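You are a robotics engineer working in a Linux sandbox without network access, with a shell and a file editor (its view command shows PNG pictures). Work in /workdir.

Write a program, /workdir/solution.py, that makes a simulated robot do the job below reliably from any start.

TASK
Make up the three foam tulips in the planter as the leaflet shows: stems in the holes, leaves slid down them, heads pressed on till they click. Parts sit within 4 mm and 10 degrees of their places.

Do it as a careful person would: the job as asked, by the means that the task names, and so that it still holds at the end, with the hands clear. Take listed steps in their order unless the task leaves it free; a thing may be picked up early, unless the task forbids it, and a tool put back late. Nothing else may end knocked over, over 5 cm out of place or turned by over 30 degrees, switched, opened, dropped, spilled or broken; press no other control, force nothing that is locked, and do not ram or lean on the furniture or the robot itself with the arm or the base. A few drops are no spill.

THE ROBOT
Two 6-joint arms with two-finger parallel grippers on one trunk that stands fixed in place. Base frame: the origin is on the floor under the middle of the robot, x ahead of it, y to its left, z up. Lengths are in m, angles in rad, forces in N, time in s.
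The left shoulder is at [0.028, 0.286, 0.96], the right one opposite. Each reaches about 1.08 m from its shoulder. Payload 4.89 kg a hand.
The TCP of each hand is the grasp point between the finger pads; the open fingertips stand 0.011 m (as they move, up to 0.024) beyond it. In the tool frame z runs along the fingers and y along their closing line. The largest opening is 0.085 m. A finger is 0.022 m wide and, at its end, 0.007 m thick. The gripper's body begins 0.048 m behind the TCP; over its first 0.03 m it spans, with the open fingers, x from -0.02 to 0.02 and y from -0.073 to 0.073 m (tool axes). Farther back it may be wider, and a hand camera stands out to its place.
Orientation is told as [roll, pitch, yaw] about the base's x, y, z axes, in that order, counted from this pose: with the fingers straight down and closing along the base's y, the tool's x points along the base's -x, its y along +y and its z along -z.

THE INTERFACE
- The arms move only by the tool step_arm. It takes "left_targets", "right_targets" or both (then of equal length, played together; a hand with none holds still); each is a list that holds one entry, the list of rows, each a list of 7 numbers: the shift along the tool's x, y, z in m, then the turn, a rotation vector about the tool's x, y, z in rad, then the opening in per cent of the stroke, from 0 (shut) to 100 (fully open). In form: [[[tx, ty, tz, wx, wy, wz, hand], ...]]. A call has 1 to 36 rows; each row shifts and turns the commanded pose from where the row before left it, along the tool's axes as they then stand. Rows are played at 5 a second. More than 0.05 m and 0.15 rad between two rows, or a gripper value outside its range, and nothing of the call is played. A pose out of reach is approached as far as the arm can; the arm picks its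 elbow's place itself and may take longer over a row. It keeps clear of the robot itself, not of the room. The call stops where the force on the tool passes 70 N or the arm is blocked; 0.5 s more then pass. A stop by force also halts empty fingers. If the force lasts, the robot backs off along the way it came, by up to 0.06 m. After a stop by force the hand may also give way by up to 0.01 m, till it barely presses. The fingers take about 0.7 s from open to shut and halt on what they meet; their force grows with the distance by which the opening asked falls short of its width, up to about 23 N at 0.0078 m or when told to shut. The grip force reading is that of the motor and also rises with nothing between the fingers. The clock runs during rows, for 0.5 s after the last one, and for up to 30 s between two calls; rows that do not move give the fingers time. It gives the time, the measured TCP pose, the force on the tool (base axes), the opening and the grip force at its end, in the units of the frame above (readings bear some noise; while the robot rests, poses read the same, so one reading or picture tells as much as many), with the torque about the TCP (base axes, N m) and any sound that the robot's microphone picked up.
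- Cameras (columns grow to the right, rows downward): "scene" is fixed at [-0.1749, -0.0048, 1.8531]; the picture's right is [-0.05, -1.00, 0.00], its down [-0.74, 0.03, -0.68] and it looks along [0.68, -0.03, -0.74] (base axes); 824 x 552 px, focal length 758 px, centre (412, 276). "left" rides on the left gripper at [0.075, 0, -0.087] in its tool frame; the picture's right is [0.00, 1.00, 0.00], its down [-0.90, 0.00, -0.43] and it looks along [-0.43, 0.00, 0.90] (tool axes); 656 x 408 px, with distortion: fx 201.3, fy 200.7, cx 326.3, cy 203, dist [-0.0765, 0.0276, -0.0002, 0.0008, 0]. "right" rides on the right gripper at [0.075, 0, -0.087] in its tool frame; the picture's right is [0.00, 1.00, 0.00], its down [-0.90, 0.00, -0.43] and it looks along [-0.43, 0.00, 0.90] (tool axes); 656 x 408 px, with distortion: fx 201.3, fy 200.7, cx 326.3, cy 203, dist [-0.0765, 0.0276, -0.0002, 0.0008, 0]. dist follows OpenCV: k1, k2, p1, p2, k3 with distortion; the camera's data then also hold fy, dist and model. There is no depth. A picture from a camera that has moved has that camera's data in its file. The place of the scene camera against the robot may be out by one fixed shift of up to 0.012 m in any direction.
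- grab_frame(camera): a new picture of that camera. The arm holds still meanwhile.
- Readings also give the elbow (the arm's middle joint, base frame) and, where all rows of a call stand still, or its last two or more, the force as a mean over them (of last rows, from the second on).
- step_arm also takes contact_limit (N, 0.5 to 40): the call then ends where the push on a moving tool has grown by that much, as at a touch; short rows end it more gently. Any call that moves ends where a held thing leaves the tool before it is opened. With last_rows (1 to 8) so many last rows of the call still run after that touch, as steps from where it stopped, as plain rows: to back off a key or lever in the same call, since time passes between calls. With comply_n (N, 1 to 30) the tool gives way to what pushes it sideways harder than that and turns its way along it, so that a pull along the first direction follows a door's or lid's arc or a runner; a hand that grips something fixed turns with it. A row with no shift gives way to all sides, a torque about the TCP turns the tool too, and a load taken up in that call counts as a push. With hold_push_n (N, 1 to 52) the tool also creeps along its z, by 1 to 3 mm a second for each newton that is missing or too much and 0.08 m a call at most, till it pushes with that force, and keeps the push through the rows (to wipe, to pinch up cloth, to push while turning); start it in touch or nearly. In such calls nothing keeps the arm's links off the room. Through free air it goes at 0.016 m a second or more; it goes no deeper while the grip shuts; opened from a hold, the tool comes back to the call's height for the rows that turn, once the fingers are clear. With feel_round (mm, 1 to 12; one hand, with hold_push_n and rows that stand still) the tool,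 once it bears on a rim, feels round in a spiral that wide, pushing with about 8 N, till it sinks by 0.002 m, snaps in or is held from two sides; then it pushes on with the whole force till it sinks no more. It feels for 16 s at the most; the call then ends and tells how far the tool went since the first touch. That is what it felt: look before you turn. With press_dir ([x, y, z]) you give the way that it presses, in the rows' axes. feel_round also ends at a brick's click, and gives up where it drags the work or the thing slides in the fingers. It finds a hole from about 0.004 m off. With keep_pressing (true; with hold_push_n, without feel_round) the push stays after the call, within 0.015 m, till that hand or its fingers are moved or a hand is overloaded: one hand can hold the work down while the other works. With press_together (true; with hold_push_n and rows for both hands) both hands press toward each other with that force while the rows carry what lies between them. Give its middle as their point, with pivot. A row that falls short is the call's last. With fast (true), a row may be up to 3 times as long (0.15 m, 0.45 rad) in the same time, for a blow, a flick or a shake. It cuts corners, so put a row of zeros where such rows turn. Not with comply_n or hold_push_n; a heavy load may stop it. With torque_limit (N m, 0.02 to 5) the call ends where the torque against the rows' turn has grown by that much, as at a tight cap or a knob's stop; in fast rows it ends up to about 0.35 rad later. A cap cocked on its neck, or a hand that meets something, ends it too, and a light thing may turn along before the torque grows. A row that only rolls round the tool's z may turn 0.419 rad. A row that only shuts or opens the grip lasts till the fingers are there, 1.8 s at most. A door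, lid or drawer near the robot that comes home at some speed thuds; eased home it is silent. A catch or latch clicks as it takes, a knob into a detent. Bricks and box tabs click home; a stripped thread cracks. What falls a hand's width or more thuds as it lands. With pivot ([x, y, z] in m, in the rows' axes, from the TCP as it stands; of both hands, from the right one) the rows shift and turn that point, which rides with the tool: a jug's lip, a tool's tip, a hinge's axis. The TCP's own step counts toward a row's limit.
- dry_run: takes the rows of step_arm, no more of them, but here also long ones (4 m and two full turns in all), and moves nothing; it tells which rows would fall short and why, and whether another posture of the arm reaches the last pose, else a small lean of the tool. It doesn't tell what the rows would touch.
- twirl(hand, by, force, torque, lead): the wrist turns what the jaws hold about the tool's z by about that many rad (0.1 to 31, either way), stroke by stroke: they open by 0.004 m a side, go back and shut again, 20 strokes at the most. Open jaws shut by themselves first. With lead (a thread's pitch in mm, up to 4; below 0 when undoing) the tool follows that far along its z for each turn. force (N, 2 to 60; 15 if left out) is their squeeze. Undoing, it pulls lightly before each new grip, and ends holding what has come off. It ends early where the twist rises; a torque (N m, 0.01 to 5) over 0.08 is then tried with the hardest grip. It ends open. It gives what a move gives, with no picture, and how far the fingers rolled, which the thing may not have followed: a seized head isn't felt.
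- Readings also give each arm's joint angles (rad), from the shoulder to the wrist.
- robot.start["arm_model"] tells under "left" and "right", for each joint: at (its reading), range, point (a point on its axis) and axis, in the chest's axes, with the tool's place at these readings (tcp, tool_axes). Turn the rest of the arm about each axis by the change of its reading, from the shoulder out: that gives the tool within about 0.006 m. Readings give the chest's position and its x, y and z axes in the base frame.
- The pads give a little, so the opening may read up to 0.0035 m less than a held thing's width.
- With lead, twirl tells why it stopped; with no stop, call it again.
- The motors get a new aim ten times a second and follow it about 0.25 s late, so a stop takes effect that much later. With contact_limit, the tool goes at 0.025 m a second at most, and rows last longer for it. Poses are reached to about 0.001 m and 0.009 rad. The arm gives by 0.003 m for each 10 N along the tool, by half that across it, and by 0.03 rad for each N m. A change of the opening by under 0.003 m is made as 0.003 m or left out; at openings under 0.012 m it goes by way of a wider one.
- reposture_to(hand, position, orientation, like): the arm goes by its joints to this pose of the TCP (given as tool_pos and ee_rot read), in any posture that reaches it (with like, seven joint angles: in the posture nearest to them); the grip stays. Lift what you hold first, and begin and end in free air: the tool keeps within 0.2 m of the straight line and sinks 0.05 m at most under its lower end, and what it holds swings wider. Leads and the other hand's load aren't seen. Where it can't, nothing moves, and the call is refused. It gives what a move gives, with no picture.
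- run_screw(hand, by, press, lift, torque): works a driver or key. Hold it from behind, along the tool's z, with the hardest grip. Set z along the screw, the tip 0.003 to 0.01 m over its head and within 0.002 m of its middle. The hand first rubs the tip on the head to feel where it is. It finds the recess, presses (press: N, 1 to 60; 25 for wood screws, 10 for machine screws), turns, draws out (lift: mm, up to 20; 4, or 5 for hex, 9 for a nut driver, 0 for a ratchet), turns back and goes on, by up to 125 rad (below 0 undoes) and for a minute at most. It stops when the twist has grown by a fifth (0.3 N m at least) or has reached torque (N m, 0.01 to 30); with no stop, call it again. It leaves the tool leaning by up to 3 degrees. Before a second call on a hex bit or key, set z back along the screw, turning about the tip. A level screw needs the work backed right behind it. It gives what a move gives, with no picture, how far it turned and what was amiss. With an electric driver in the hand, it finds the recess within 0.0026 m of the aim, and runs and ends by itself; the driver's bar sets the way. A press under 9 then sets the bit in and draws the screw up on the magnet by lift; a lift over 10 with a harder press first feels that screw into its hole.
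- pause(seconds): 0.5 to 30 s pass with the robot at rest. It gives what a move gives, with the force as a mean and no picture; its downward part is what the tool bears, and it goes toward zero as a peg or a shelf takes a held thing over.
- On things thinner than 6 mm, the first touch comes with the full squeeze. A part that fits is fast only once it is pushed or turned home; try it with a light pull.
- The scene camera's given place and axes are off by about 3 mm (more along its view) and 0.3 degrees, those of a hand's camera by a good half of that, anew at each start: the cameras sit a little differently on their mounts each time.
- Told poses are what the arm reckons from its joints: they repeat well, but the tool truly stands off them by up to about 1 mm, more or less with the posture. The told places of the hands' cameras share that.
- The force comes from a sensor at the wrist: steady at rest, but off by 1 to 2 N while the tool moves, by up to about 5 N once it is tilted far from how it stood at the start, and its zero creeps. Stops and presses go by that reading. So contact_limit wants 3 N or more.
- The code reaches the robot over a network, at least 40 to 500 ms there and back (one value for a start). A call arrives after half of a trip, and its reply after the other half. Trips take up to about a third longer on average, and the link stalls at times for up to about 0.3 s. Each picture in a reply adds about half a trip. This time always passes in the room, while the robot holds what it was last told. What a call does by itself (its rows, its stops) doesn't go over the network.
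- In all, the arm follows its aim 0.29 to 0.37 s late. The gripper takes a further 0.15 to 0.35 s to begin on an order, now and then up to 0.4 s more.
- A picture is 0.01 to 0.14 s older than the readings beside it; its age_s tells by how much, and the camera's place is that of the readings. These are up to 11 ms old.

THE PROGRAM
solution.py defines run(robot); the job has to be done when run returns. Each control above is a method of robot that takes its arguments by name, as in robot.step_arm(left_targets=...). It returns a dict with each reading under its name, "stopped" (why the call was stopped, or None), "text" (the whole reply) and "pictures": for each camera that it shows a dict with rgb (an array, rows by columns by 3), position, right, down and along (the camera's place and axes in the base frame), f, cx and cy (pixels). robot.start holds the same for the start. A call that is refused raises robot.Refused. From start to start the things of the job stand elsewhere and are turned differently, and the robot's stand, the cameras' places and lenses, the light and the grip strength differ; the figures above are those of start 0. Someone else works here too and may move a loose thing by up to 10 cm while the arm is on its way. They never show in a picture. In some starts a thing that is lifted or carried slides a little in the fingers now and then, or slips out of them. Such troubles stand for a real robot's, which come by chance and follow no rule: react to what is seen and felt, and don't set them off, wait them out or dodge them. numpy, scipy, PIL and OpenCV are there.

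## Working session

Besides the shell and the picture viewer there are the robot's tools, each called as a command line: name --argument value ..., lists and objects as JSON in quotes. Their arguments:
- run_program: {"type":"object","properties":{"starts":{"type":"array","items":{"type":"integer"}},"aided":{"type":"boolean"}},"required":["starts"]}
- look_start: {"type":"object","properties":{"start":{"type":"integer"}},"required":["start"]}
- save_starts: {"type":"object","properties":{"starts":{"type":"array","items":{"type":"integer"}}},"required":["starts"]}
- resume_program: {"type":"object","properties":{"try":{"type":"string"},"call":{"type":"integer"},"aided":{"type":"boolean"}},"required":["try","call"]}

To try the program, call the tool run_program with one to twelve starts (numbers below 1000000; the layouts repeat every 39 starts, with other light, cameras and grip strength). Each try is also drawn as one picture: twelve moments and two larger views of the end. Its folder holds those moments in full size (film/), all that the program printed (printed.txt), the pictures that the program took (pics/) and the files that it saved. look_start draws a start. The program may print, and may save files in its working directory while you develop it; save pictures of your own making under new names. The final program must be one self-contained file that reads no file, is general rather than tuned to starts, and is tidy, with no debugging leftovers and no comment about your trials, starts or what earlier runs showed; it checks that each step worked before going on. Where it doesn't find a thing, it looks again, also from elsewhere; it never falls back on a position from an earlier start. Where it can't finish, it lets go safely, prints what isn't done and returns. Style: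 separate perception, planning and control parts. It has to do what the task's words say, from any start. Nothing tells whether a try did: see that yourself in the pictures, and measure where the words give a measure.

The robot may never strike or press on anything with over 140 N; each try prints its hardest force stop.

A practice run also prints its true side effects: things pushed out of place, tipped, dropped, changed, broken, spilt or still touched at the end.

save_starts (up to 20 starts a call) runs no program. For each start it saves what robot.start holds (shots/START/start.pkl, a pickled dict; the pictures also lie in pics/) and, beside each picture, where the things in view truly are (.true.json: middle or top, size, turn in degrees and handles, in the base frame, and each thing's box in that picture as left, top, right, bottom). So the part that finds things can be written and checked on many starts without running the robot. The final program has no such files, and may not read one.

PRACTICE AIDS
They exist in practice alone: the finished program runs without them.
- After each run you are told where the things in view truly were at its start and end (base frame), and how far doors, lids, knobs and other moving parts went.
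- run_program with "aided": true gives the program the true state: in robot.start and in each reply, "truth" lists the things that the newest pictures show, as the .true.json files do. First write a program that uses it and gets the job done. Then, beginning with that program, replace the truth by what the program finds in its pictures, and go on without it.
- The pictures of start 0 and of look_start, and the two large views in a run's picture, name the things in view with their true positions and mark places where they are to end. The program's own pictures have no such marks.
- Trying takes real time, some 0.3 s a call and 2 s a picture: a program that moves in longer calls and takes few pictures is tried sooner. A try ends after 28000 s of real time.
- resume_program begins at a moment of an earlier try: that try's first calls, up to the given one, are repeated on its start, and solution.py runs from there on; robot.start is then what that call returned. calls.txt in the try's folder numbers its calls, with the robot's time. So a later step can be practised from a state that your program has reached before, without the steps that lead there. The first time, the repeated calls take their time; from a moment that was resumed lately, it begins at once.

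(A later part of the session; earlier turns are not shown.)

run_program --starts '[129,128,132,133,134,135,136,139,140,144]' --aided true

```text
start 129: the program ran to its end; ended at 1011 s after 369 calls; force stops 0; side effects: none; picture: runs/023_start129/film.png
truly, at the start (base frame, m): tulip planter middle [0.745, -0.204, 0.749], turned 100.0 degrees; tulip stem middle [0.83, -0.4, 0.796], turned -46.0 degrees; tulip stem middle [0.875, -0.357, 0.796], turned -46.0 degrees; tulip stem middle [0.919, -0.313, 0.796], turned -46.0 degrees; tulip leaf sleeve middle [0.442, 0.156, 0.757], turned 59.0 degrees; tulip leaf sleeve middle [0.456, -0.029, 0.767], turned -122.0 degrees; tulip leaf sleeve middle [0.58, 0.11, 0.757], turned 143.0 degrees; tulip head middle [0.545, -0.099, 0.76], turned 178.0 degrees; tulip head middle [0.659, -0.079, 0.75], turned -89.0 degrees; tulip head middle [0.617, -0.148, 0.75], turned -117.0 degrees; leaf board middle [0.506, 0.026, 0.733], turned -45.0 degrees; flower board middle [0.587, -0.039, 0.73], turned -43.0 degrees; leaflet middle [0.841, -0.008, 0.853], turned -45.0 degrees; stem rack middle [0.873, -0.356, 0.736], turned -46.0 degrees
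truly, at the end (base frame, m): tulip planter middle [0.745, -0.204, 0.749], turned 100.0 degrees; tulip stem middle [0.754, -0.254, 0.798], turned -40.0 degrees; tulip stem middle [0.737, -0.155, 0.798], turned -25.0 degrees; tulip stem middle [0.745, -0.204, 0.818], turned 54.0 degrees; tulip leaf sleeve middle [0.745, -0.205, 0.813], turned -17.0 degrees; tulip leaf sleeve middle [0.754, -0.254, 0.813], turned -19.0 degrees; tulip leaf sleeve middle [0.737, -0.155, 0.813], turned 163.0 degrees; tulip head middle [0.755, -0.254, 0.884], turned 161.0 degrees; tulip head middle [0.746, -0.204, 0.904], turned -98.0 degrees; tulip head middle [0.738, -0.155, 0.884], turned -124.0 degrees
Setback: the stem part is not in the hand
The three tulips are made up.

start 128: the program ran to its end; ended at 847 s after 312 calls; force stops 0; side effects: none; picture: runs/023_start128/film.png
truly, at the start (base frame, m): tulip planter middle [0.737, -0.218, 0.749], turned 124.0 degrees; tulip stem middle [0.844, -0.414, 0.796], turned -36.0 degrees; tulip stem middle [0.88, -0.364, 0.796], turned -36.0 degrees; tulip stem middle [0.917, -0.314, 0.796], turned -36.0 degrees; tulip leaf sleeve middle [0.651, -0.282, 0.757], turned 63.0 degrees; tulip leaf sleeve middle [0.61, -0.222, 0.757], turned 162.0 degrees; tulip leaf sleeve middle [0.544, 0.077, 0.767], turned 106.0 degrees; tulip head middle [0.352, 0.005, 0.75], turned 152.0 degrees; tulip head middle [0.476, -0.158, 0.75], turned -176.0 degrees; tulip head middle [0.708, -0.36, 0.75], turned -41.0 degrees; leaf board middle [0.509, 0.068, 0.733], turned -45.0 degrees; flower board middle [0.545, -0.084, 0.73], turned -45.0 degrees; leaflet middle [0.805, -0.043, 0.853], turned -45.0 degrees; stem rack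 middle [0.879, -0.364, 0.736], turned -36.0 degrees
truly, at the end (base frame, m): tulip planter middle [0.737, -0.218, 0.749], turned 124.0 degrees; tulip stem middle [0.708, -0.177, 0.798], turned -20.0 degrees; tulip stem middle [0.765, -0.26, 0.798], turned -23.0 degrees; tulip stem middle [0.837, -0.224, 0.723], turned 40.0 degrees; tulip leaf sleeve middle [0.651, -0.282, 0.757], turned 63.0 degrees; tulip leaf sleeve middle [0.61, -0.222, 0.757], turned 162.0 degrees; tulip leaf sleeve middle [0.544, 0.077, 0.767], turned 106.0 degrees; tulip head middle [0.352, 0.005, 0.75], turned 152.0 degrees; tulip head middle [0.476, -0.158, 0.75], turned -176.0 degrees; tulip head middle [0.708, -0.36, 0.75], turned -41.0 degrees
Setback: the stem part is not in the hand
Setback: no stem part is to be seen
Setback: no stem part is to be seen
Setback: no stem part is to be seen
Setback: no stem part is to be seen
Setback: no stem part is to be seen
Setback: no stem part is to be seen
Setback: no stem part is to be seen
Setback: no stem part is to be seen
Setback: no stem part is to be seen
Stopping: no more progress is being made
Not done: the stem of tulip 2 is not fitted; the leaf of tulip 1 is not fitted; the leaf of tulip 3 is not fitted; the leaf of tulip 2 is not fitted; the pink head of tulip 1 is not fitted; the white head of tulip 3 is not fitted; the yellow head of tulip 2 is not fitted.

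start 132: the program ran to its end; ended at 630 s after 264 calls; force stops 0; side effects: none; picture: runs/023_start132/film.png
truly, at the start (base frame, m): tulip planter middle [0.658, -0.115, 0.749], turned -30.0 degrees; tulip stem middle [0.815, -0.311, 0.796], turned -58.0 degrees; tulip stem middle [0.867, -0.278, 0.796], turned -58.0 degrees; tulip stem middle [0.92, -0.245, 0.796], turned -58.0 degrees; tulip leaf sleeve middle [0.429, 0.023, 0.757], turned 158.0 degrees; tulip leaf sleeve middle [0.552, 0.278, 0.757], turned 176.0 degrees; tulip leaf sleeve middle [0.498, 0.191, 0.757], turned 41.0 degrees; tulip head middle [0.541, -0.03, 0.76], turned -27.0 degrees; tulip head middle [0.819, -0.147, 0.75], turned -12.0 degrees; tulip head middle [0.772, -0.192, 0.75], turned -84.0 degrees; leaf board middle [0.506, 0.096, 0.733], turned -45.0 degrees; flower board middle [0.576, 0.033, 0.73], turned -43.0 degrees; leaflet middle [0.864, 0.035, 0.853], turned -44.0 degrees; stem rack middle [0.866, -0.277, 0.736], turned -58.0 degrees
truly, at the end (base frame, m): tulip planter middle [0.658, -0.115, 0.749], turned -30.0 degrees; tulip stem middle [0.615, -0.089, 0.798], turned -36.0 degrees; tulip stem middle [0.702, -0.14, 0.798], turned -34.0 degrees; tulip stem middle [0.658, -0.115, 0.818], turned -60.0 degrees; tulip leaf sleeve middle [0.615, -0.089, 0.813], turned 31.0 degrees; tulip leaf sleeve middle [0.659, -0.114, 0.813], turned -143.0 degrees; tulip leaf sleeve middle [0.702, -0.14, 0.813], turned 28.0 degrees; tulip head middle [0.614, -0.089, 0.884], turned -36.0 degrees; tulip head middle [0.657, -0.115, 0.904], turned -34.0 degrees; tulip head middle [0.703, -0.141, 0.884], turned -77.0 degrees
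The three tulips are made up.

start 133: the program ran to its end; ended at 1156 s after 474 calls; force stops 0; side effects: none; picture: runs/023_start133/film.png
truly, at the start (base frame, m): tulip planter middle [0.795, -0.264, 0.749], turned 115.0 degrees; tulip stem middle [0.855, -0.415, 0.796], turned -62.0 degrees; tulip stem middle [0.91, -0.386, 0.796], turned -62.0 degrees; tulip stem middle [0.965, -0.358, 0.796], turned -62.0 degrees; tulip leaf sleeve middle [0.499, -0.095, 0.757], turned 5.0 degrees; tulip leaf sleeve middle [0.561, -0.017, 0.767], turned 163.0 degrees; tulip leaf sleeve middle [0.642, 0.094, 0.757], turned 63.0 degrees; tulip head middle [0.473, 0.069, 0.75], turned -57.0 degrees; tulip head middle [0.644, -0.111, 0.76], turned 24.0 degrees; tulip head middle [0.41, 0.051, 0.75], turned 141.0 degrees; leaf board middle [0.576, -0.043, 0.733], turned -28.0 degrees; flower board middle [0.659, -0.127, 0.73], turned -43.0 degrees
truly, at the end (base frame, m): tulip planter middle [0.795, -0.264, 0.749], turned 115.0 degrees; tulip stem middle [0.815, -0.309, 0.798], turned -56.0 degrees; tulip stem middle [0.773, -0.218, 0.798], turned -68.0 degrees; tulip stem middle [0.794, -0.263, 0.818], turned 114.0 degrees; tulip leaf sleeve middle [0.774, -0.219, 0.813], turned -2.0 degrees; tulip leaf sleeve middle [0.795, -0.264, 0.813], turned -178.0 degrees; tulip leaf sleeve middle [0.815, -0.309, 0.813], turned -179.0 degrees; tulip head middle [0.814, -0.308, 0.884], turned -92.0 degrees; tulip head middle [0.794, -0.261, 0.904], turned 12.0 degrees; tulip head middle [0.772, -0.217, 0.884], turned 112.0 degrees
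Setback: the stem part is not in the hand
Setback: the fingers missed the stem part
Setback: the stem did not go in
The three tulips are made up.

start 134: the program ran to its end; ended at 994 s after 375 calls; force stops 0; side effects: leaves on the floor; picture: runs/023_start134/film.png
truly, at the start (base frame, m): tulip planter middle [0.751, -0.222, 0.749], turned 137.0 degrees; tulip stem middle [0.914, -0.354, 0.796], turned -15.0 degrees; tulip stem middle [0.929, -0.294, 0.796], turned -15.0 degrees; tulip stem middle [0.945, -0.234, 0.796], turned -15.0 degrees; tulip leaf sleeve middle [0.435, 0.001, 0.767], turned 83.0 degrees; tulip leaf sleeve middle [0.615, -0.154, 0.757], turned 30.0 degrees; tulip leaf sleeve middle [0.664, -0.09, 0.757], turned -19.0 degrees; tulip head middle [0.649, -0.244, 0.75], turned 94.0 degrees; tulip head middle [0.485, 0.145, 0.75], turned -88.0 degrees; tulip head middle [0.554, -0.055, 0.76], turned 121.0 degrees; leaflet middle [0.8, 0.039, 0.853], turned -46.0 degrees; leaf board middle [0.506, 0.026, 0.733], turned -45.0 degrees; flower board middle [0.581, -0.049, 0.73], turned -45.0 degrees
truly, at the end (base frame, m): tulip planter middle [0.751, -0.222, 0.749], turned 138.0 degrees; tulip stem middle [0.788, -0.256, 0.798], turned -2.0 degrees; tulip stem middle [0.714, -0.188, 0.798], turned -5.0 degrees; tulip stem middle [0.751, -0.222, 0.818], turned -13.0 degrees; tulip leaf sleeve middle [0.659, -0.626, 0.009], turned -135.0 degrees; tulip leaf sleeve middle [0.75, -0.222, 0.813], turned 20.0 degrees; tulip leaf sleeve middle [0.788, -0.255, 0.813], turned 19.0 degrees; tulip head middle [0.649, -0.244, 0.75], turned 94.0 degrees; tulip head middle [0.485, 0.145, 0.75], turned -88.0 degrees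; tulip head middle [0.567, 0.01, 0.738], turned -38.0 degrees
Setback: the leaf part is not in the hand
Setback: the leaf part is not in the hand
Setback: no leaf part is to be seen
Setback: no leaf part is to be seen
Setback: no leaf part is to be seen
Setback: no leaf part is to be seen
Setback: no leaf part is to be seen
Setback: no leaf part is to be seen
Setback: no leaf part is to be seen
Setback: no leaf part is to be seen
Setback: no leaf part is to be seen
Setback: no leaf part is to be seen
Stopping: no more progress is being made
Not done: the leaf of tulip 3 is not fitted; the pink head of tulip 1 is not fitted; the white head of tulip 3 is not fitted; the yellow head of tulip 2 is not fitted.

start 135: the program ran to its end; ended at 1135 s after 498 calls; force stops 0; side effects: none; picture: runs/023_start135/film.png
truly, at the start (base frame, m): tulip planter middle [0.745, -0.227, 0.749], turned 12.0 degrees; tulip stem middle [0.826, -0.387, 0.796], turned -65.0 degrees; tulip stem middle [0.882, -0.361, 0.796], turned -65.0 degrees; tulip stem middle [0.938, -0.335, 0.796], turned -65.0 degrees; tulip leaf sleeve middle [0.607, 0.161, 0.757], turned -112.0 degrees; tulip leaf sleeve middle [0.41, 0.036, 0.757], turned 22.0 degrees; tulip leaf sleeve middle [0.496, 0.023, 0.767], turned 71.0 degrees; tulip head middle [0.624, -0.185, 0.75], turned -11.0 degrees; tulip head middle [0.663, -0.108, 0.75], turned 163.0 degrees; tulip head middle [0.429, 0.118, 0.75], turned -21.0 degrees; leaf board middle [0.506, 0.026, 0.733], turned -45.0 degrees; flower board middle [0.581, -0.049, 0.73], turned -45.0 degrees; leaflet middle [0.864, -0.023, 0.853], turned -45.0 degrees
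truly, at the end (base frame, m): tulip planter middle [0.745, -0.227, 0.749], turned 12.0 degrees; tulip stem middle [0.696, -0.236, 0.798], turned -42.0 degrees; tulip stem middle [0.745, -0.226, 0.818], turned -80.0 degrees; tulip stem middle [0.793, -0.216, 0.798], turned -55.0 degrees; tulip leaf sleeve middle [0.745, -0.227, 0.813], turned -108.0 degrees; tulip leaf sleeve middle [0.696, -0.237, 0.813], turned -103.0 degrees; tulip leaf sleeve middle [0.794, -0.217, 0.813], turned -107.0 degrees; tulip head middle [0.695, -0.235, 0.884], turned -3.0 degrees; tulip head middle [0.745, -0.224, 0.904], turned 141.0 degrees; tulip head middle [0.792, -0.216, 0.884], turned -60.0 degrees
Setback: the stem part is not in the hand
The three tulips are made up.

start 136: the program ran to its end; ended at 1310 s after 435 calls; force stops 0; side effects: none; picture: runs/023_start136/film.png
truly, at the start (base frame, m): tulip planter middle [0.516, -0.63, 0.749], turned -84.0 degrees; tulip stem middle [0.413, -0.847, 0.796], turned -64.0 degrees; tulip stem middle [0.469, -0.82, 0.796], turned -64.0 degrees; tulip stem middle [0.524, -0.793, 0.796], turned -64.0 degrees; tulip leaf sleeve middle [0.709, -0.285, 0.757], turned 67.0 degrees; tulip leaf sleeve middle [0.609, -0.178, 0.757], turned 69.0 degrees; tulip leaf sleeve middle [0.501, -0.209, 0.757], turned -118.0 degrees; tulip head middle [0.465, -0.487, 0.75], turned -45.0 degrees; tulip head middle [0.39, -0.553, 0.75], turned -5.0 degrees; tulip head middle [0.396, -0.49, 0.75], turned 59.0 degrees; leaf board middle [0.476, -0.29, 0.733], turned -90.0 degrees; stem rack middle [0.467, -0.819, 0.736], turned -64.0 degrees
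truly, at the end (base frame, m): tulip planter middle [0.516, -0.63, 0.749], turned -84.0 degrees; tulip stem middle [0.521, -0.679, 0.798], turned -46.0 degrees; tulip stem middle [0.516, -0.627, 0.818], turned -44.0 degrees; tulip stem middle [0.51, -0.58, 0.798], turned -52.0 degrees; tulip leaf sleeve middle [0.65, -0.356, 0.74], turned 96.0 degrees; tulip leaf sleeve middle [0.515, -0.629, 0.813], turned -18.0 degrees; tulip leaf sleeve middle [0.51, -0.58, 0.813], turned 159.0 degrees; tulip head middle [0.465, -0.487, 0.75], turned -45.0 degrees; tulip head middle [0.39, -0.553, 0.75], turned -5.0 degrees; tulip head middle [0.396, -0.49, 0.75], turned 59.0 degrees
Setback: the leaf part is not in the hand
Setback: the leaf part is no longer where it was
Setback: the leaf part is no longer where it was
Setback: the leaf part is no longer where it was
Setback: the leaf part is no longer where it was
Setback: the leaf part is no longer where it was
Setback: the leaf part is no longer where it was
Setback: the leaf part is no longer where it was
Setback: the leaf part is no longer where it was
Setback: the leaf part is no longer where it was
Setback: the leaf part is no longer where it was
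Setback: the leaf part is no longer where it was
Stopping: no more progress is being made
Not done: the leaf of tulip 3 is not fitted; the pink head of tulip 1 is not fitted; the white head of tulip 3 is not fitted; the yellow head of tulip 2 is not fitted.

start 139: the program ran to its end; ended at 1172 s after 432 calls; force stops 0; side effects: none; picture: runs/023_start139/film.png
truly, at the start (base frame, m): tulip planter middle [0.707, -0.121, 0.749], turned -32.0 degrees; tulip stem middle [0.906, -0.34, 0.796], turned -36.0 degrees; tulip stem middle [0.943, -0.29, 0.796], turned -36.0 degrees; tulip stem middle [0.979, -0.24, 0.796], turned -36.0 degrees; tulip leaf sleeve middle [0.425, 0.118, 0.757], turned -153.0 degrees; tulip leaf sleeve middle [0.637, 0.184, 0.757], turned -168.0 degrees; tulip leaf sleeve middle [0.631, -0.17, 0.757], turned 128.0 degrees; tulip head middle [0.525, -0.1, 0.76], turned -51.0 degrees; tulip head middle [0.671, -0.224, 0.75], turned 131.0 degrees; tulip head middle [0.836, -0.285, 0.75], turned 123.0 degrees; leaf board middle [0.506, 0.026, 0.733], turned -45.0 degrees; flower board middle [0.581, -0.049, 0.73], turned -45.0 degrees; leaflet middle [0.833, -0.005, 0.853], turned -44.0 degrees
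truly, at the end (base frame, m): tulip planter middle [0.707, -0.121, 0.749], turned -32.0 degrees; tulip stem middle [0.707, -0.12, 0.818], turned 30.0 degrees; tulip stem middle [0.664, -0.094, 0.798], turned -22.0 degrees; tulip stem middle [0.749, -0.147, 0.798], turned -30.0 degrees; tulip leaf sleeve middle [0.707, -0.12, 0.813], turned -150.0 degrees; tulip leaf sleeve middle [0.665, -0.094, 0.813], turned -144.0 degrees; tulip leaf sleeve middle [0.75, -0.148, 0.813], turned -144.0 degrees; tulip head middle [0.663, -0.094, 0.884], turned -53.0 degrees; tulip head middle [0.706, -0.119, 0.904], turned 141.0 degrees; tulip head middle [0.748, -0.148, 0.884], turned 132.0 degrees
Setback: the stem part is not in the hand
Setback: the stem part is not in the hand
The three tulips are made up.

start 140: the program ran to its end; ended at 788 s after 320 calls; force stops 0; side effects: none; picture: runs/023_start140/film.png
truly, at the start (base frame, m): tulip planter middle [0.523, -0.691, 0.749], turned -177.0 degrees; tulip stem middle [0.506, -0.817, 0.796], turned -90.0 degrees; tulip stem middle [0.568, -0.817, 0.796], turned -90.0 degrees; tulip stem middle [0.63, -0.817, 0.796], turned -90.0 degrees; tulip leaf sleeve middle [0.501, -0.266, 0.767], turned 48.0 degrees; tulip leaf sleeve middle [0.562, -0.524, 0.757], turned 75.0 degrees; tulip leaf sleeve middle [0.453, -0.204, 0.757], turned -165.0 degrees; tulip head middle [0.696, -0.277, 0.75], turned 127.0 degrees; tulip head middle [0.463, -0.515, 0.75], turned -124.0 degrees; tulip head middle [0.45, -0.446, 0.75], turned -176.0 degrees; stem rack middle [0.567, -0.815, 0.736], turned -90.0 degrees; leaf board middle [0.526, -0.29, 0.733], turned -90.0 degrees
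truly, at the end (base frame, m): tulip planter middle [0.523, -0.691, 0.749], turned -177.0 degrees; tulip stem middle [0.473, -0.693, 0.798], turned -69.0 degrees; tulip stem middle [0.524, -0.69, 0.818], turned -77.0 degrees; tulip stem middle [0.573, -0.687, 0.798], turned -99.0 degrees; tulip leaf sleeve middle [0.573, -0.687, 0.813], turned 64.0 degrees; tulip leaf sleeve middle [0.473, -0.693, 0.813], turned 65.0 degrees; tulip leaf sleeve middle [0.523, -0.691, 0.813], turned 65.0 degrees; tulip head middle [0.572, -0.685, 0.884], turned 90.0 degrees; tulip head middle [0.525, -0.69, 0.904], turned -152.0 degrees; tulip head middle [0.472, -0.691, 0.884], turned 160.0 degrees; leaflet middle [0.731, -0.542, 0.853], turned -92.0 degrees; stem rack middle [0.567, -0.812, 0.736], turned -91.0 degrees; flower board middle [0.526, -0.395, 0.73], turned -90.0 degrees
Setback: the planter may have been moved
Setback: the pink part is not in the hand
The three tulips are made up.

start 144: the program ran to its end; ended at 1256 s after 481 calls; force stops 0; side effects: none; picture: runs/023_start144/film.png
truly, at the start (base frame, m): tulip planter middle [0.801, -0.252, 0.749], turned -144.0 degrees; tulip stem middle [0.85, -0.381, 0.796], turned -60.0 degrees; tulip stem middle [0.903, -0.35, 0.796], turned -60.0 degrees; tulip stem middle [0.957, -0.319, 0.796], turned -60.0 degrees; tulip leaf sleeve middle [0.65, -0.21, 0.757], turned -85.0 degrees; tulip leaf sleeve middle [0.524, 0.014, 0.767], turned -31.0 degrees; tulip leaf sleeve middle [0.572, 0.186, 0.757], turned -51.0 degrees; tulip head middle [0.667, -0.083, 0.75], turned 151.0 degrees; tulip head middle [0.373, 0.081, 0.75], turned -147.0 degrees; tulip head middle [0.75, -0.163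, 0.75], turned -110.0 degrees; leaf board middle [0.506, 0.026, 0.733], turned -45.0 degrees; flower board middle [0.581, -0.049, 0.73], turned -45.0 degrees; leaflet middle [0.841, -0.008, 0.853], turned -45.0 degrees
truly, at the end (base frame, m): tulip planter middle [0.801, -0.252, 0.749], turned -144.0 degrees; tulip stem middle [0.841, -0.223, 0.798], turned -42.0 degrees; tulip stem middle [0.761, -0.282, 0.798], turned -44.0 degrees; tulip stem middle [0.8, -0.252, 0.818], turned -52.0 degrees; tulip leaf sleeve middle [0.725, -0.223, 0.733], turned 135.0 degrees; tulip leaf sleeve middle [0.841, -0.224, 0.813], turned -79.0 degrees; tulip leaf sleeve middle [0.801, -0.252, 0.813], turned -86.0 degrees; tulip head middle [0.667, -0.083, 0.75], turned 151.0 degrees; tulip head middle [0.373, 0.081, 0.75], turned -147.0 degrees; tulip head middle [0.562, 0.245, 0.737], turned -89.0 degrees
Setback: the leaf part is not in the hand
Stopping: no more progress is being made
Not done: the leaf of tulip 3 is not fitted; the pink head of tulip 1 is not fitted; the white head of tulip 3 is not fitted; the yellow head of tulip 2 is not fitted.
```

```bash
cd /workdir; ls; ls runs | tail -30; wc -l src/*; cat dev/build.sh
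```

```text
dev
pics
runs
shots
solution.py
src
src_015
src_020
start0
view
021_start107
021_start60
021_start80
021_start82
021_start83
021_start84
021_start86
021_start87
021_start98
021_start99
022_start117
022_start118
022_start120
022_start124
022_start127
022_start128
022_start129
022_start130
022_start131
022_start132
023_start128
023_start129
023_start132
023_start133
023_start134
023_start135
023_start136
023_start139
023_start140
023_start144
   191 src/1_geometry.py
    93 src/2_kit.py
   619 src/3_perception.py
   461 src/4_planning.py
   120 src/5_control.py
   592 src/6_job.py
  2076 total
#!/bin/bash
# build.sh final | build.sh [slide drop moved]
cd /workdir
if [ "$1" = final ]; then cat src/[0-9]_*.py | grep -v '#DEBUG' > solution.py
else cat src/[0-9]_*.py dev/shim.py | sed "s/^FAULTS = .*/FAULTS = dict(slide=${1:-0}, drop=${2:-0}, moved=${3:-0})/" > solution.py; fi
python -c "import ast;ast.parse(open('solution.py').read())" && wc -l solution.py
```

```bash
cd /workdir; cat src/4_planning.py
```

```text
# =============================================================================
# Planning
# =============================================================================

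ROOMY = 20 * MM          # clearances are not measured beyond this
STANDOFF = 70 * MM       # how far before a grasp the hand stops for a last look
HOVER = 25 * MM          # how far over its socket a part is lined up
SLIP = 20 * MM           # how far a load may have slid down unnoticed
EYE = np.array([75, 0, -87]) * MM
PINCH_POINT = np.array([25, 0, 67]) * MM    # where a blade is pinched to turn a leaf
PINCH_GAP, PINCH_OPENING = 15 * MM, 36 * MM
PINCH_PLAY = 3.5 * DEG   # by how much a pinched leaf lags behind the fingers
TRUNK = Shape([('robot', box((-170, 180), (-560, 560), (0, 810))), ('robot', box((-140, -40), (-40, 40), (0, 1900)))])


# For each kind of part: the heights over its foot at which it may be held for fitting, and its width there.
GRIPS = {'stem': ((116 * MM, 100 * MM), 6 * MM), 'leaf': ((25 * MM, 31 * MM, 14 * MM), 19 * MM),
         **dict.fromkeys(HEADS, ((35 * MM,), 34.5 * MM))}


def opening_for(width):
    """The opening with which the fingers come to a thing of this width and leave it."""
    return np.clip(width + 12 * MM, 24 * MM, STROKE)


def squeeze_for(name, width):
    """The opening to ask for so as to hold a part firmly. The heads are soft and give a good deal."""
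    squeeze = width - (13 * MM if name in HEADS else 6.5 * MM)
    return squeeze * (squeeze > 5 * MM)


@dataclass
class Grasp:
    cost: float
    part: Thing
    tool: np.ndarray
    width: float

    @property
    def standoff(self):
        return self.tool @ rise(-STANDOFF)

    @property
    def load(self):
        place = inv(self.tool) @ self.part.place
        if self.part.name != 'leaf':    # The y of a round part is counted along the fingers' closing line.
            place = place @ spin(np.arctan2(-place[1, 0], place[1, 1]))
        return Load(self.part.name, self.part.shape, place, self.width, -self.tool[2, :3], place)


@dataclass(eq=False)
class Load(Thing):
    """A part in the fingers. Its poses, and where down was at the last look, are counted in the tool frame."""
    width: float
    down: np.ndarray
    expected: np.ndarray    # where to look for it next
    sure: bool = True
    failures: int = 0

    @property
    def release(self):
        """The opening that lets it go. A leaf held high up or across its blades would catch on a finger."""
        tips = inv(self.place) @ rise(fingertip(self.width))
        catches = self.name == 'leaf' and (tips[2, 3] > 19 * MM or abs(tips[0, 1]) > 0.5 or self.failures)
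        return max(opening_for(self.width), 70 * MM if catches else 0)


class Bench:
    """Where everything is believed to be."""

    def __init__(self, table, leaflet, planter):
        self.table = Thing('table', TABLE, table)
        self.leaflet = Thing('leaflet', LEAFLET, leaflet)
        self.planter = Thing('planter', PLANTER, planter)
        self.holders, self.loose = [], []
        self.fitted = {}
        self.misses = []    # the tool poses of grasps that have failed
        self.surveyed = False

    def things(self, but=()):
        every = [self.leaflet, self.planter, *self.holders, *self.loose, *self.fitted.values()]
        return [thing for thing in every if thing not in but]

    def move_planter(self, place):
        for part in self.fitted.values():
            part.place = place @ inv(self.planter.place) @ part.place
        self.planter.place = place

    def on_table(self, points):
        return (np.abs(apply(inv(self.table.place), points)[:, :2]) < np.array(TABLE_SIZE) / 2).all(1)

    def wanted(self, name):
        """The holes that still lack a part of this kind."""
        return [hole for kind, hole in STEPS if kind == name and (name, hole) not in self.fitted]

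    def open_holes(self, name):
        return [hole for hole in self.wanted(name) if name == 'stem' or ('stem', hole) in self.fitted]

    def seat(self, name, hole):
        """Where a part belongs."""
        mouth = hole_pose(self.planter.place, hole)
        if name == 'leaf':
            return mouth @ spin(LEAF_TURN)
        return mouth @ rise(-HOLE_DEPTHS[hole] + (0 if name == 'stem' else STEM_LENGTH - HEAD_SOCKET))

    def error(self, part, hole):
        """How far the middle of a fitted part is from where it belongs, and by how much it is turned."""
        seat = Thing(part.name, part.shape, self.seat(part.name, hole))
        return norm(part.middle - seat.middle), wrap(heading(part.place) - heading(seat.place), np.pi)

    def socket(self, name, hole):
        """The pose at which a part's foot enters, and how far in it is to be brought."""
        if name == 'stem':
            return hole_pose(self.planter.place, hole), HOLE_DEPTHS[hole]
        tip = origin(self.fitted['stem', hole].place @ rise(STEM_LENGTH))
        return at(tip, self.seat(name, hole)), 28 * MM if name == 'leaf' else HEAD_SOCKET


class ArmModel:
    """One arm's joints and links."""

    def __init__(self, start, side):
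        model = start['arm_model'][side]
        chest, tool = pose(start['chest position']), pose(model['tcp'])
        chest[:3, :3], tool[:3, :3] = np.transpose(start['chest axes']), np.transpose(model['tool_axes'])
        self.used = norm(model['axis']) > 0.5
        self.rest, self.limits = np.array(model['at'])[self.used], np.array(model['range'])[self.used]
        self.points = apply(chest, np.array(model['point'])[self.used])
        self.axes = (np.array(model['axis']) @ chest[:3, :3].T)[self.used]
        self.axes /= norm(self.axes)[:, None]
        self.tool = chest @ tool
        base, shoulder, elbow, wrist, knuckle, flange = self.points
        centre = flange + self.axes[5] * ((knuckle - flange) @ self.axes[5])
        links = [(0, base - 0.12 * Z, base, 2, 0.08), (1, shoulder, elbow + shoulder - base, 6, 0.075),
                 (2, elbow, wrist, 6, 0.062), (3, wrist, knuckle, 3, 0.062), (4, knuckle, centre, 2, 0.066)]
        self.ball_links = np.concatenate([[link] * count for link, _, _, count, _ in links])
        self.ball_points = np.concatenate([np.linspace(a, b, count) for _, a, b, count, _ in links])
        self.ball_radii = np.concatenate([[radius] * count for _, _, _, count, radius in links])
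        self.parked = np.array([-np.sign(base[1]) * 100 * DEG, -0.25, 0.9, 0.65, np.pi / 2, 0])

    def motions(self, joints):
        moves = pose(self.points, self.axes * (joints - self.rest)[..., None]) @ pose(-self.points)
        for j in range(1, 6):
            moves[:, j] = moves[:, j - 1] @ moves[:, j]
        return moves

    def tools(self, joints):
        return self.motions(joints)[:, 5] @ self.tool

    def balls(self, joints):
        """The middles of the balls that stand for the links."""
        moves = self.motions(joints)[:, self.ball_links]
        return np.einsum('nbij,bj->nbi', moves[..., :3, :3], self.ball_points) + origin(moves)

    def solve(self, tools, joints=None):
        """Joint angles for tool poses, elbow up, and the strain of each posture (inf if out of reach)."""
        fresh = joints is None
        if fresh:
            out = origin(tools) - 0.24 * axis(tools) - self.points[0]
            joints = np.tile([0, 0.3, 1.5, 1.8, np.pi / 2, 0], (len(tools), 1))
            joints[:, 0] = np.arctan2(out[:, 1], out[:, 0])
            twist = inv(self.tools(joints)) @ tools
            joints[:, 5] = np.arctan2(twist[:, 1, 0] - twist[:, 0, 1], twist[:, 0, 0] + twist[:, 1, 1])
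        for _ in range(18 if fresh else 10):
            moves = self.motions(joints)
            now = moves[:, 5] @ self.tool
            axes = np.einsum('njab,jb->nja', moves[..., :3, :3], self.axes)
            points = np.einsum('njab,jb->nja', moves[..., :3, :3], self.points) + origin(moves)
            error = np.hstack([origin(tools) - origin(now), 0.3 * turn_of(tools @ inv(now))])
            slopes = np.concatenate([np.cross(axes, origin(now)[:, None] - points), 0.3 * axes], 2)
            step = np.linalg.solve(slopes @ slopes.transpose(0, 2, 1) + 3e-4 * np.eye(6), slopes @ error[..., None])[..., 0]
            joints = joints + step / np.maximum(1, 2 * np.abs(step).max(1, keepdims=True))
            joints[:, 2] = joints[:, 2].clip(0.2)
        if fresh:
            joints[:, 5] = wrap(joints[:, 5])
        slack = np.minimum(joints - self.limits[:, 0], self.limits[:, 1] - joints).min(1)
        strain = 3 * (ramp(joints[:, 2], 0.8, 0.25) + ramp(np.sin(joints[:, 4]), 0.6, 0.25) + ramp(slack, 0.35, 0.05))
        reached = (norm(error) < 1 * MM) & (slack > 0.04) & (np.sin(joints[:, 4]) > 0.2)
        return joints, np.where(reached, strain, np.inf)


class Planner:
    """Finds poses and routes for one arm that keep clear of the bench, the wall and the rest of the robot."""

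    def __init__(self, arm, other, bench):
        self.arm, self.other, self.bench, self.model = arm, other, bench, arm.model

    def clearance(self, tools, joints, gap, close=(), gone=(), load=None):
        """The room that is left about the hand, the arm and the load at each pose.

        The hand is meant to come near to the things in `close`, and those in `gone` will not be there.
        """
        bench, hand, radii = self.bench, gripper(gap), self.model.ball_radii
        corners, balls = apply(tools, np.vstack(hand.corners)), self.model.balls(joints)
        floor = TABLE_TOP - 8 * MM if bench.surveyed else TABLE_TOP + 0.16
        room = [corners[..., 2].min(1) - floor, (balls[:, 8:, 2] - radii[8:]).min(1) - TABLE_TOP - 20 * MM]
        for direction, bound in ((1, TABLE_SIZE[1] / 2 - 35 * MM), (0, TABLE_SIZE[0] / 2 + 0.1)):
            along = inv(bench.table.place)[direction]
            room += [bound - along[3] - (corners @ along[:3]).max(1), bound - along[3] - (balls @ along[:3] + radii).max(1)]
        room.append(TRUNK.distance(corners.reshape(-1, 3)).reshape(len(tools), -1).min(1) - 10 * MM)
        room.append((TRUNK.distance(balls[:, 8:].reshape(-1, 3)).reshape(len(tools), -1) - radii[8:]).min(1))

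        others = np.vstack([self.other.model.balls(self.other.joints[None])[0], apply(self.other.tool, np.outer([-0.03, -0.12], Z))])
        other_radii = np.append(radii, [0.085, 0.105]) + 20 * MM
        room.append((norm(balls[:, :, None] - others) - radii[:, None] - other_radii).min((1, 2)))

        things = [*bench.things([*close, *gone]), *close]
        clouds = [thing.cloud for thing in things]
        points, counts = np.vstack(clouds), [len(cloud) for cloud in clouds]
        margins = np.repeat([8 * MM * (thing is bench.leaflet) for thing in things], counts)
        scales = np.concatenate([np.repeat([4 if thing in close else 1 for thing in things], counts), np.ones(len(others) + 12)])
        tree = cKDTree(points)
        room.append((tree.query(balls, distance_upper_bound=0.15)[0] - radii).min(1) - 10 * MM)
        if load is not None:
            carried = apply(tools @ load.place, load.shape.cloud[::3])
            carried = np.hstack([carried, carried - SLIP * Z])
            room += [tree.query(carried, distance_upper_bound=2 * ROOMY)[0].min(1) - 5 * MM,
                     carried[..., 2].min(1) - floor]
        room = np.minimum(np.min(room, axis=0), ROOMY)

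        bounds = np.vstack(hand.corners)
        low, high = bounds.min(0) - ROOMY, bounds.max(0) + ROOMY
        for i in np.flatnonzero(room > 0):
            local = apply(inv(tools[i]), np.vstack([points, others, balls[i, :12]]))
            size = np.concatenate([margins, other_radii, radii[:12]])
            near = ((local > low - size[:, None]) & (local < high + size[:, None])).all(1)
            if near.any():
                room[i] = min(room[i], ((hand.distance(local[near]) - size[near]) * scales[near]).min())
        return room

    def rate(self, tools, stages, close=(), gone=(), load=None):
        """The cost of working at each tool pose. A stage is (shift in the base frame, way back along the tool, gap)."""
        joints, cost = self.model.solve(tools)
        cost += 0.15 * np.abs(joints - self.arm.joints)[:, 5]
        room = np.full(len(tools), ROOMY)
        for shift, back, gap in stages:
            live = np.flatnonzero(np.isfinite(cost) & (room > 0))
            if len(live):
                moved = pose(shift) @ tools[live] @ rise(-back)
                there, strain = self.model.solve(moved, joints[live])
                cost[live] += np.where(np.isfinite(strain), 0, np.inf)
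                room[live] = np.minimum(room[live], self.clearance(moved, there, gap, close, gone, load))
        return np.where(room > 0, cost + 12 * ramp(room, 11 * MM, 0) ** 2, np.inf)

    def rate_grasps(self, part, tools, width):
        """The cost of coming to a part at each tool pose, and of lifting it."""
        opening = opening_for(width)
        stages = [(0 * Z, back * MM, opening) for back in (0, 15, 35, 70)] + [(up * MM * Z, 0, opening) for up in (25, 60)]
        cost = self.rate(tools, stages, [part])
        for tool in self.bench.misses:
            change = inv(tool) @ tools
            cost += 5 * ((norm(origin(change)) < 15 * MM) & (norm(turn_of(change)) < 25 * DEG))
        return cost

    def grasps(self, part):
        """The grasps in which a part can go on to be fitted, grouped by how it then sits in the hand."""
        (heights, width), lying = GRIPS[part.name], is_lying(part.place)
        frame = part.place
        if part.name == 'leaf':
            turns = np.array([0, 180, 90, 270, 75, 105, 255, 285][:8 if lying else 2]) * DEG
        else:
            turns = np.arange(0, 360, 15) * DEG
            frame = frame @ spin(np.arctan2(-frame[2, 1], -frame[2, 0]) if lying else 0)
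        slants = np.array([40, 50, 60, 70, 80] if lying else [0, 15, 30, 45, 55]) * DEG
        turn, slant, height = np.array(list(itertools.product(turns, slants, heights))).T
        inset = np.where(slant > 35 * DEG, 9 * MM, 17 * MM)
        tips = frame @ rise(height) @ spin(turn) @ lean(-slant) @ DOWN @ rise(inset)
        tips = off_floor(tips, opening_for(width), part)

        spine = apply(inv(tips) @ frame @ rise(height), np.outer(np.arange(-20, 20) * MM, Z))
        bite = (on_pads(spine) > 0).sum(1) * MM
        keep = (bite > 5.5 * MM) & (tilt(tips @ DOWN) < 58 * DEG) & (np.abs(tips[:, 2, 1]) < 0.35)
        if part.name == 'leaf':
            keep &= (height < 20 * MM) == (slant > 35 * DEG)
        tools, groups = tips @ rise(-fingertip(squeeze_for(part.name, width))), {}
        cost = (slant / (20 * DEG) + 2 * ramp(bite, 16 * MM, 6 * MM) + 5 * np.abs(tools[:, 2, 1])
                + 0.3 * (height != heights[0]) + np.where(keep, 0, np.inf))
        if keep.any():
            cost[keep] += self.rate_grasps(part, tools[keep], width)
        for i in np.argsort(cost)[:np.isfinite(cost).sum()]:
            groups.setdefault((slant[i], height[i], round(turn[i] / DEG) % 180 * (part.name == 'leaf')),
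                              Grasp(cost[i], part, tools[i], width))
        return list(groups.values())

    def holds(self, part):
        """Grasps at any spot and any way round, which do for carrying a part to another place."""
        cloud = part.cloud
        spine = np.outer([0.5, 1, 1.35, 1.5, 1.65], part.shape.middle)
        spots = apply(part.place, np.vstack([spine, max(probes(part.shape).values(), key=len)[:12]]))
        turn, slant, spot = np.array(list(itertools.product(range(0, 360, 15), (0, 20, 40), range(len(spots))))).T
        tips = pose(spots[spot]) @ spin(heading(part.place) + turn * DEG) @ lean(-slant * DEG) @ DOWN @ rise(12 * MM)
        tips = off_floor(tips, 0, part)
        centres, widths, cost = np.transpose([clasp(local) for local in apply(inv(tips), cloud)])
        tips = tips @ pose(np.outer(centres, Y))
        lever = norm((origin(tips @ rise(-12 * MM)) - part.middle)[:, :2])
        cost += 3 + 3 * is_lying(part.place) + slant / 20 + lever / (8 * MM)
        tools, classes = tips @ rise(-fingertip(squeeze_for(part.name, widths))), np.ceil(widths / (4 * MM)) * 4 * MM
        for width in np.unique(classes[np.isfinite(cost)]):
            chosen = np.isfinite(cost) & (classes == width)
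            cost[chosen] += self.rate_grasps(part, tools[chosen], width)
        return [Grasp(cost[i], part, tools[i], widths[i]) for i in np.flatnonzero(np.isfinite(cost))]

    def placing(self, load, gone=()):
        """The best hole for a load and the best turn about it, as (cost, hole, turn)."""
        best = (np.inf, None, None)
        turns = np.arange(0, 360, 180 if load.name == 'leaf' else 15) * DEG
        for hole in self.bench.open_holes(load.name):
            socket, depth = self.bench.socket(load.name, hole)
            stages = ([(0 * Z, back * MM, load.release) for back in (0, 20, 50)]
                      + [(up * Z, 0, load.width) for up in (depth, depth + HOVER)])
            close = [self.bench.fitted['stem', hole]] if load.name != 'stem' else []
            cost = self.rate(socket @ rise(-depth) @ spin(turns) @ inv(load.place), stages, close, gone)
            if cost.min() < best[0] - 0.5:
                best = (cost.min(), hole, turns[cost.argmin()])
        return best

    def plan(self, part):
        """The best grasp for bringing a part to its place, as (cost, grasp); the cost is inf if there is none."""
        best = (np.inf, None)
        for grasp in self.grasps(part):
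            if grasp.cost < best[0] - 0.5:
                cost = grasp.cost + self.placing(grasp.load, [part])[0]
                if cost < best[0] and self.can_come_to(grasp):
                    best = (cost, grasp)
        return best

    def can_come_to(self, grasp):
        return self.route(grasp.standoff, gap=opening_for(grasp.width)) is not None

    def crowding(self, clouds):
        """The cost of leaving each cloud of points on the table: it should be free, inward and near the planter."""
        bench = self.bench
        room = cKDTree(np.vstack([thing.cloud for thing in bench.things()])[:, :2]).query(clouds[..., :2])[0].min(1)
        edge = (np.array(TABLE_SIZE) / 2 - np.abs(apply(inv(bench.table.place), clouds)[..., :2])).min((1, 2))
        cost = 8 * ramp(room, 0.09, 0.01) + 3 * ramp(edge, 0.13, 0.04) + 4 * norm(clouds.mean(1) - origin(bench.planter.place))
        return np.where(np.minimum(room, edge) > 20 * MM, cost, np.inf)

    def resting_places(self, load):
        """Ways to leave the load on the table, best first, as (tool pose, pose in which the part comes to rest).

        A stem is laid down, or leant over so that it falls the right way. Other parts are rather stood up.
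        """
        spots = apply(self.bench.table.place, box(np.arange(-0.4, 0.41, 0.02), np.arange(-0.15, 0.14, 0.02), [0]))
        chosen, hanging = [], self.arm.tool @ load.place
        for spot in spots[np.argsort(self.crowding(spots[:, None]))]:
            if len(chosen) < 10 and all(norm(spot - other) > 0.05 for other in chosen):
                chosen.append(spot)
        if load.name == 'stem':
            ways = [(lean(side * 90 * DEG), -side * short * DEG, short / 8) for side in (1, -1) for short in (0, 35)]
        else:
            ways = [(np.eye(4), 0, 0)] + [(at(0 * Z, hanging), 0, 6)] * bool(is_lying(hanging))
        stages = [(0 * Z, back * MM, load.release) for back in (0, 30, 70)] + [(60 * MM * Z, 0, load.width)]
        found = []
        for (attitude, short, extra), spot in itertools.product(ways, chosen):
            rests = spin(np.arange(0, 360, 20) * DEG) @ attitude @ pose(-load.shape.middle)
            rests = pose(spot) @ rise(-apply(rests[0], load.shape.cloud)[:, 2].min()) @ rests
            tools = rests @ lean(short) @ inv(load.place)
            slant = tilt(tools[0] @ DOWN)
            if slant < 85 * DEG:
                # A lying part is best taken up again if its top points toward the robot.
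                costs = 3 * axis(rests) @ self.bench.table.place[:3, 1]
                costs += self.crowding(apply(rests, load.shape.cloud[::5])) + self.rate(tools, stages)
                best = costs.argmin()
                found.append((costs[best] + extra + 8 * ramp(slant, 45 * DEG, 80 * DEG), tools[best], rests[best]))
        return [(tool, rest) for cost, tool, rest in sorted(found, key=first) if np.isfinite(cost)]

    def pinch(self, leaf, turn):
        """A tool pose whose fingers, as they close round a blade of a fitted leaf, turn the leaf by `turn`."""
        side, slant, flip = np.array(list(itertools.product((0, 180), (0, 15, 30, 45), (0, 180)))).T * DEG
        tools = (leaf.place @ spin(turn + side) @ pose(PINCH_POINT) @ lean(slant) @ spin(flip) @ DOWN
                 @ rise(3 * MM - fingertip(PINCH_GAP)))
        stages = [(0 * Z, back * MM, gap) for back in (0, 20, 50) for gap in (PINCH_GAP, PINCH_OPENING)]
        cost = self.rate(tools, stages, gone=[leaf]) + slant / (30 * DEG)
        return tools[cost.argmin()] if np.isfinite(cost.min()) else None

    def thumb(self, head):
        """A tool pose whose shut fingertips stand on a fitted head."""
        tools = pose(origin(head.place @ rise(HEAD_HEIGHT))) @ spin(np.arange(0, 360, 15) * DEG) @ DOWN @ rise(-fingertip(0))
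        cost = self.rate(tools, [(up * MM * Z, 0, 0) for up in (-4, 50)], gone=[head])
        return tools[cost.argmin()] if np.isfinite(cost.min()) else None

    def finger_room(self, opening):
        """The nearest pose back along the tool at which the empty fingers meet nothing on their way to an opening."""
        tools = self.arm.tool @ rise(-np.arange(0, 0.13, 0.02))
        cost = self.rate(tools, [(0 * Z, 0, gap) for gap in np.linspace(self.arm.gap, opening, 5)])
        return tools[np.isfinite(cost).argmax()]

    def viewpoints(self, target, distance, toward, facing=None):
        """Tool poses whose camera looks at `target` about in the direction `toward`, best first."""
        turn, slant, far = np.array(list(itertools.product(np.arange(0, 360, 15) * DEG, np.arange(-15, 50, 10) * DEG,
                                                           (1, 1.25)))).T
        sight = np.array([-0.25, 0, 0.968])
        tools = pose(target) @ spin(turn) @ lean(-slant) @ DOWN @ pose(-EYE - np.outer(distance * far, sight))
        cost = np.arccos((tools[:, :3, :3] @ sight @ toward / norm(toward)).clip(-1, 1)) / (8 * DEG) + 6 * (far - 1)
        if facing is not None:
            cost += np.abs(wrap(turn - facing)) / (25 * DEG)
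        cost += self.rate(tools, [(0 * Z, 0, self.arm.gap), (0 * Z, -20 * MM, self.arm.gap)], load=self.arm.load)
        return [tools[i] for i in np.argsort(cost)[:5] if np.isfinite(cost[i])]

    def route(self, goal, joints=None, gap=None):
        """Legs of tool poses that lead to `goal`: up, across and down. None if there is no way."""
        start, now, load, gap = self.arm.tool, self.arm.joints, self.arm.load, gap or self.arm.gap
        last = self.model.solve(goal[None])[0][0] if joints is None else joints
        ends = np.array([start, goal])
        need = min(12 * MM, self.clearance(ends, np.array([now, last]), gap, load=load).min() - 2 * MM)
        levels = TABLE_TOP + np.array([0, 15, 19, 23, 27, 31, 35, 40, 48]) / 100
        inward = (self.model.points[0] - origin(ends)) * (1, 1, 0)
        for wide, level, straight in itertools.product(dict.fromkeys([12 * MM, need]), levels, (True, False)):
            lifts = (level - ends[:, 2, 3]).clip(0)
            raised = rise(lifts) @ ends
            too_far = ~np.isfinite(self.model.solve(raised, np.array([now, last]))[1])
            raised = pose(0.6 * inward * (lifts * too_far)[:, None]) @ raised
            (begin, end), strain = self.model.solve(raised, np.array([now, last]))
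            if not np.isfinite(strain[lifts > 0]).all():
                continue
            count = int(max(norm(origin(raised[1]) - origin(raised[0])) / 0.02, np.abs(end - begin).max() / 0.07)) + 2
            seeds = np.linspace(begin, end, count)
            across = self.model.tools(seeds)
            if straight:
                across = at(np.linspace(*origin(raised), count), across)
            across[[0, -1]] = raised
            up, down = between(start, raised[0], 8), between(raised[1], goal, 8)
            path = np.concatenate([up, across, down])
            seeds = np.concatenate([np.linspace(now, begin, 8), seeds, np.linspace(end, last, 8)])
            found, strain = self.model.solve(path, seeds)
            if np.isfinite(strain[9:-9]).all() and np.abs(np.diff(found, axis=0)).max() < 0.3:
                room = self.clearance(path, found, gap, load=load)
                if room.min() > need and room[8:-8].min() > wide:
                    return [up, across, down]
        return None


def on_pads(points):
    """How far within the outline of the pads points lie, counted from the middle of the fingertips."""
    return np.minimum(11 * MM - np.abs(points[..., 0]), PAD_LENGTH / 2 - np.abs(points[..., 2] + PAD_LENGTH / 2))


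def clasp(points):
    """How the fingers would close on a part's points, as (middle, width, cost).

    The two contacts should face each other and lie well within the pads, or the part spins out.
    """
    held, wider = points[on_pads(points) > 2 * MM], points[on_pads(points) > -2 * MM]
    if len(held) > 10:
        low, high = held[:, 1].min(), held[:, 1].max()
        near, far = held[held[:, 1] < low + 1.2 * MM], held[held[:, 1] > high - 1.2 * MM]
        skew = norm(near[:, None, ::2] - far[:, ::2]).min() / (high - low + 1 * MM)
        if skew < 0.25 and np.ptp(wider[:, 1]) < min(high - low + 2 * MM, STROKE - 10 * MM):
            within = min(on_pads(near).max(), on_pads(far).max())
            return (low + high) / 2, high - low, 15 * skew + 6 * ramp(within, 7 * MM, 2 * MM)
    return 0, 0, np.inf


def off_floor(tips, opening, part):
    """Raises poses of the middle of the fingertips till the fingers are clear of what a part rests on."""
    lowest = part.cloud[:, 2].min()
    floor = lowest if is_lying(part.place) and lowest > TABLE_TOP + 6 * MM else TABLE_TOP
    corners = box((-11 * MM, 11 * MM), np.array([-1, 1]) * (opening / 2 + 7 * MM), [0])
    return rise((floor + 1 * MM - apply(tips, corners)[..., 2].min(1)).clip(0)) @ tips
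```

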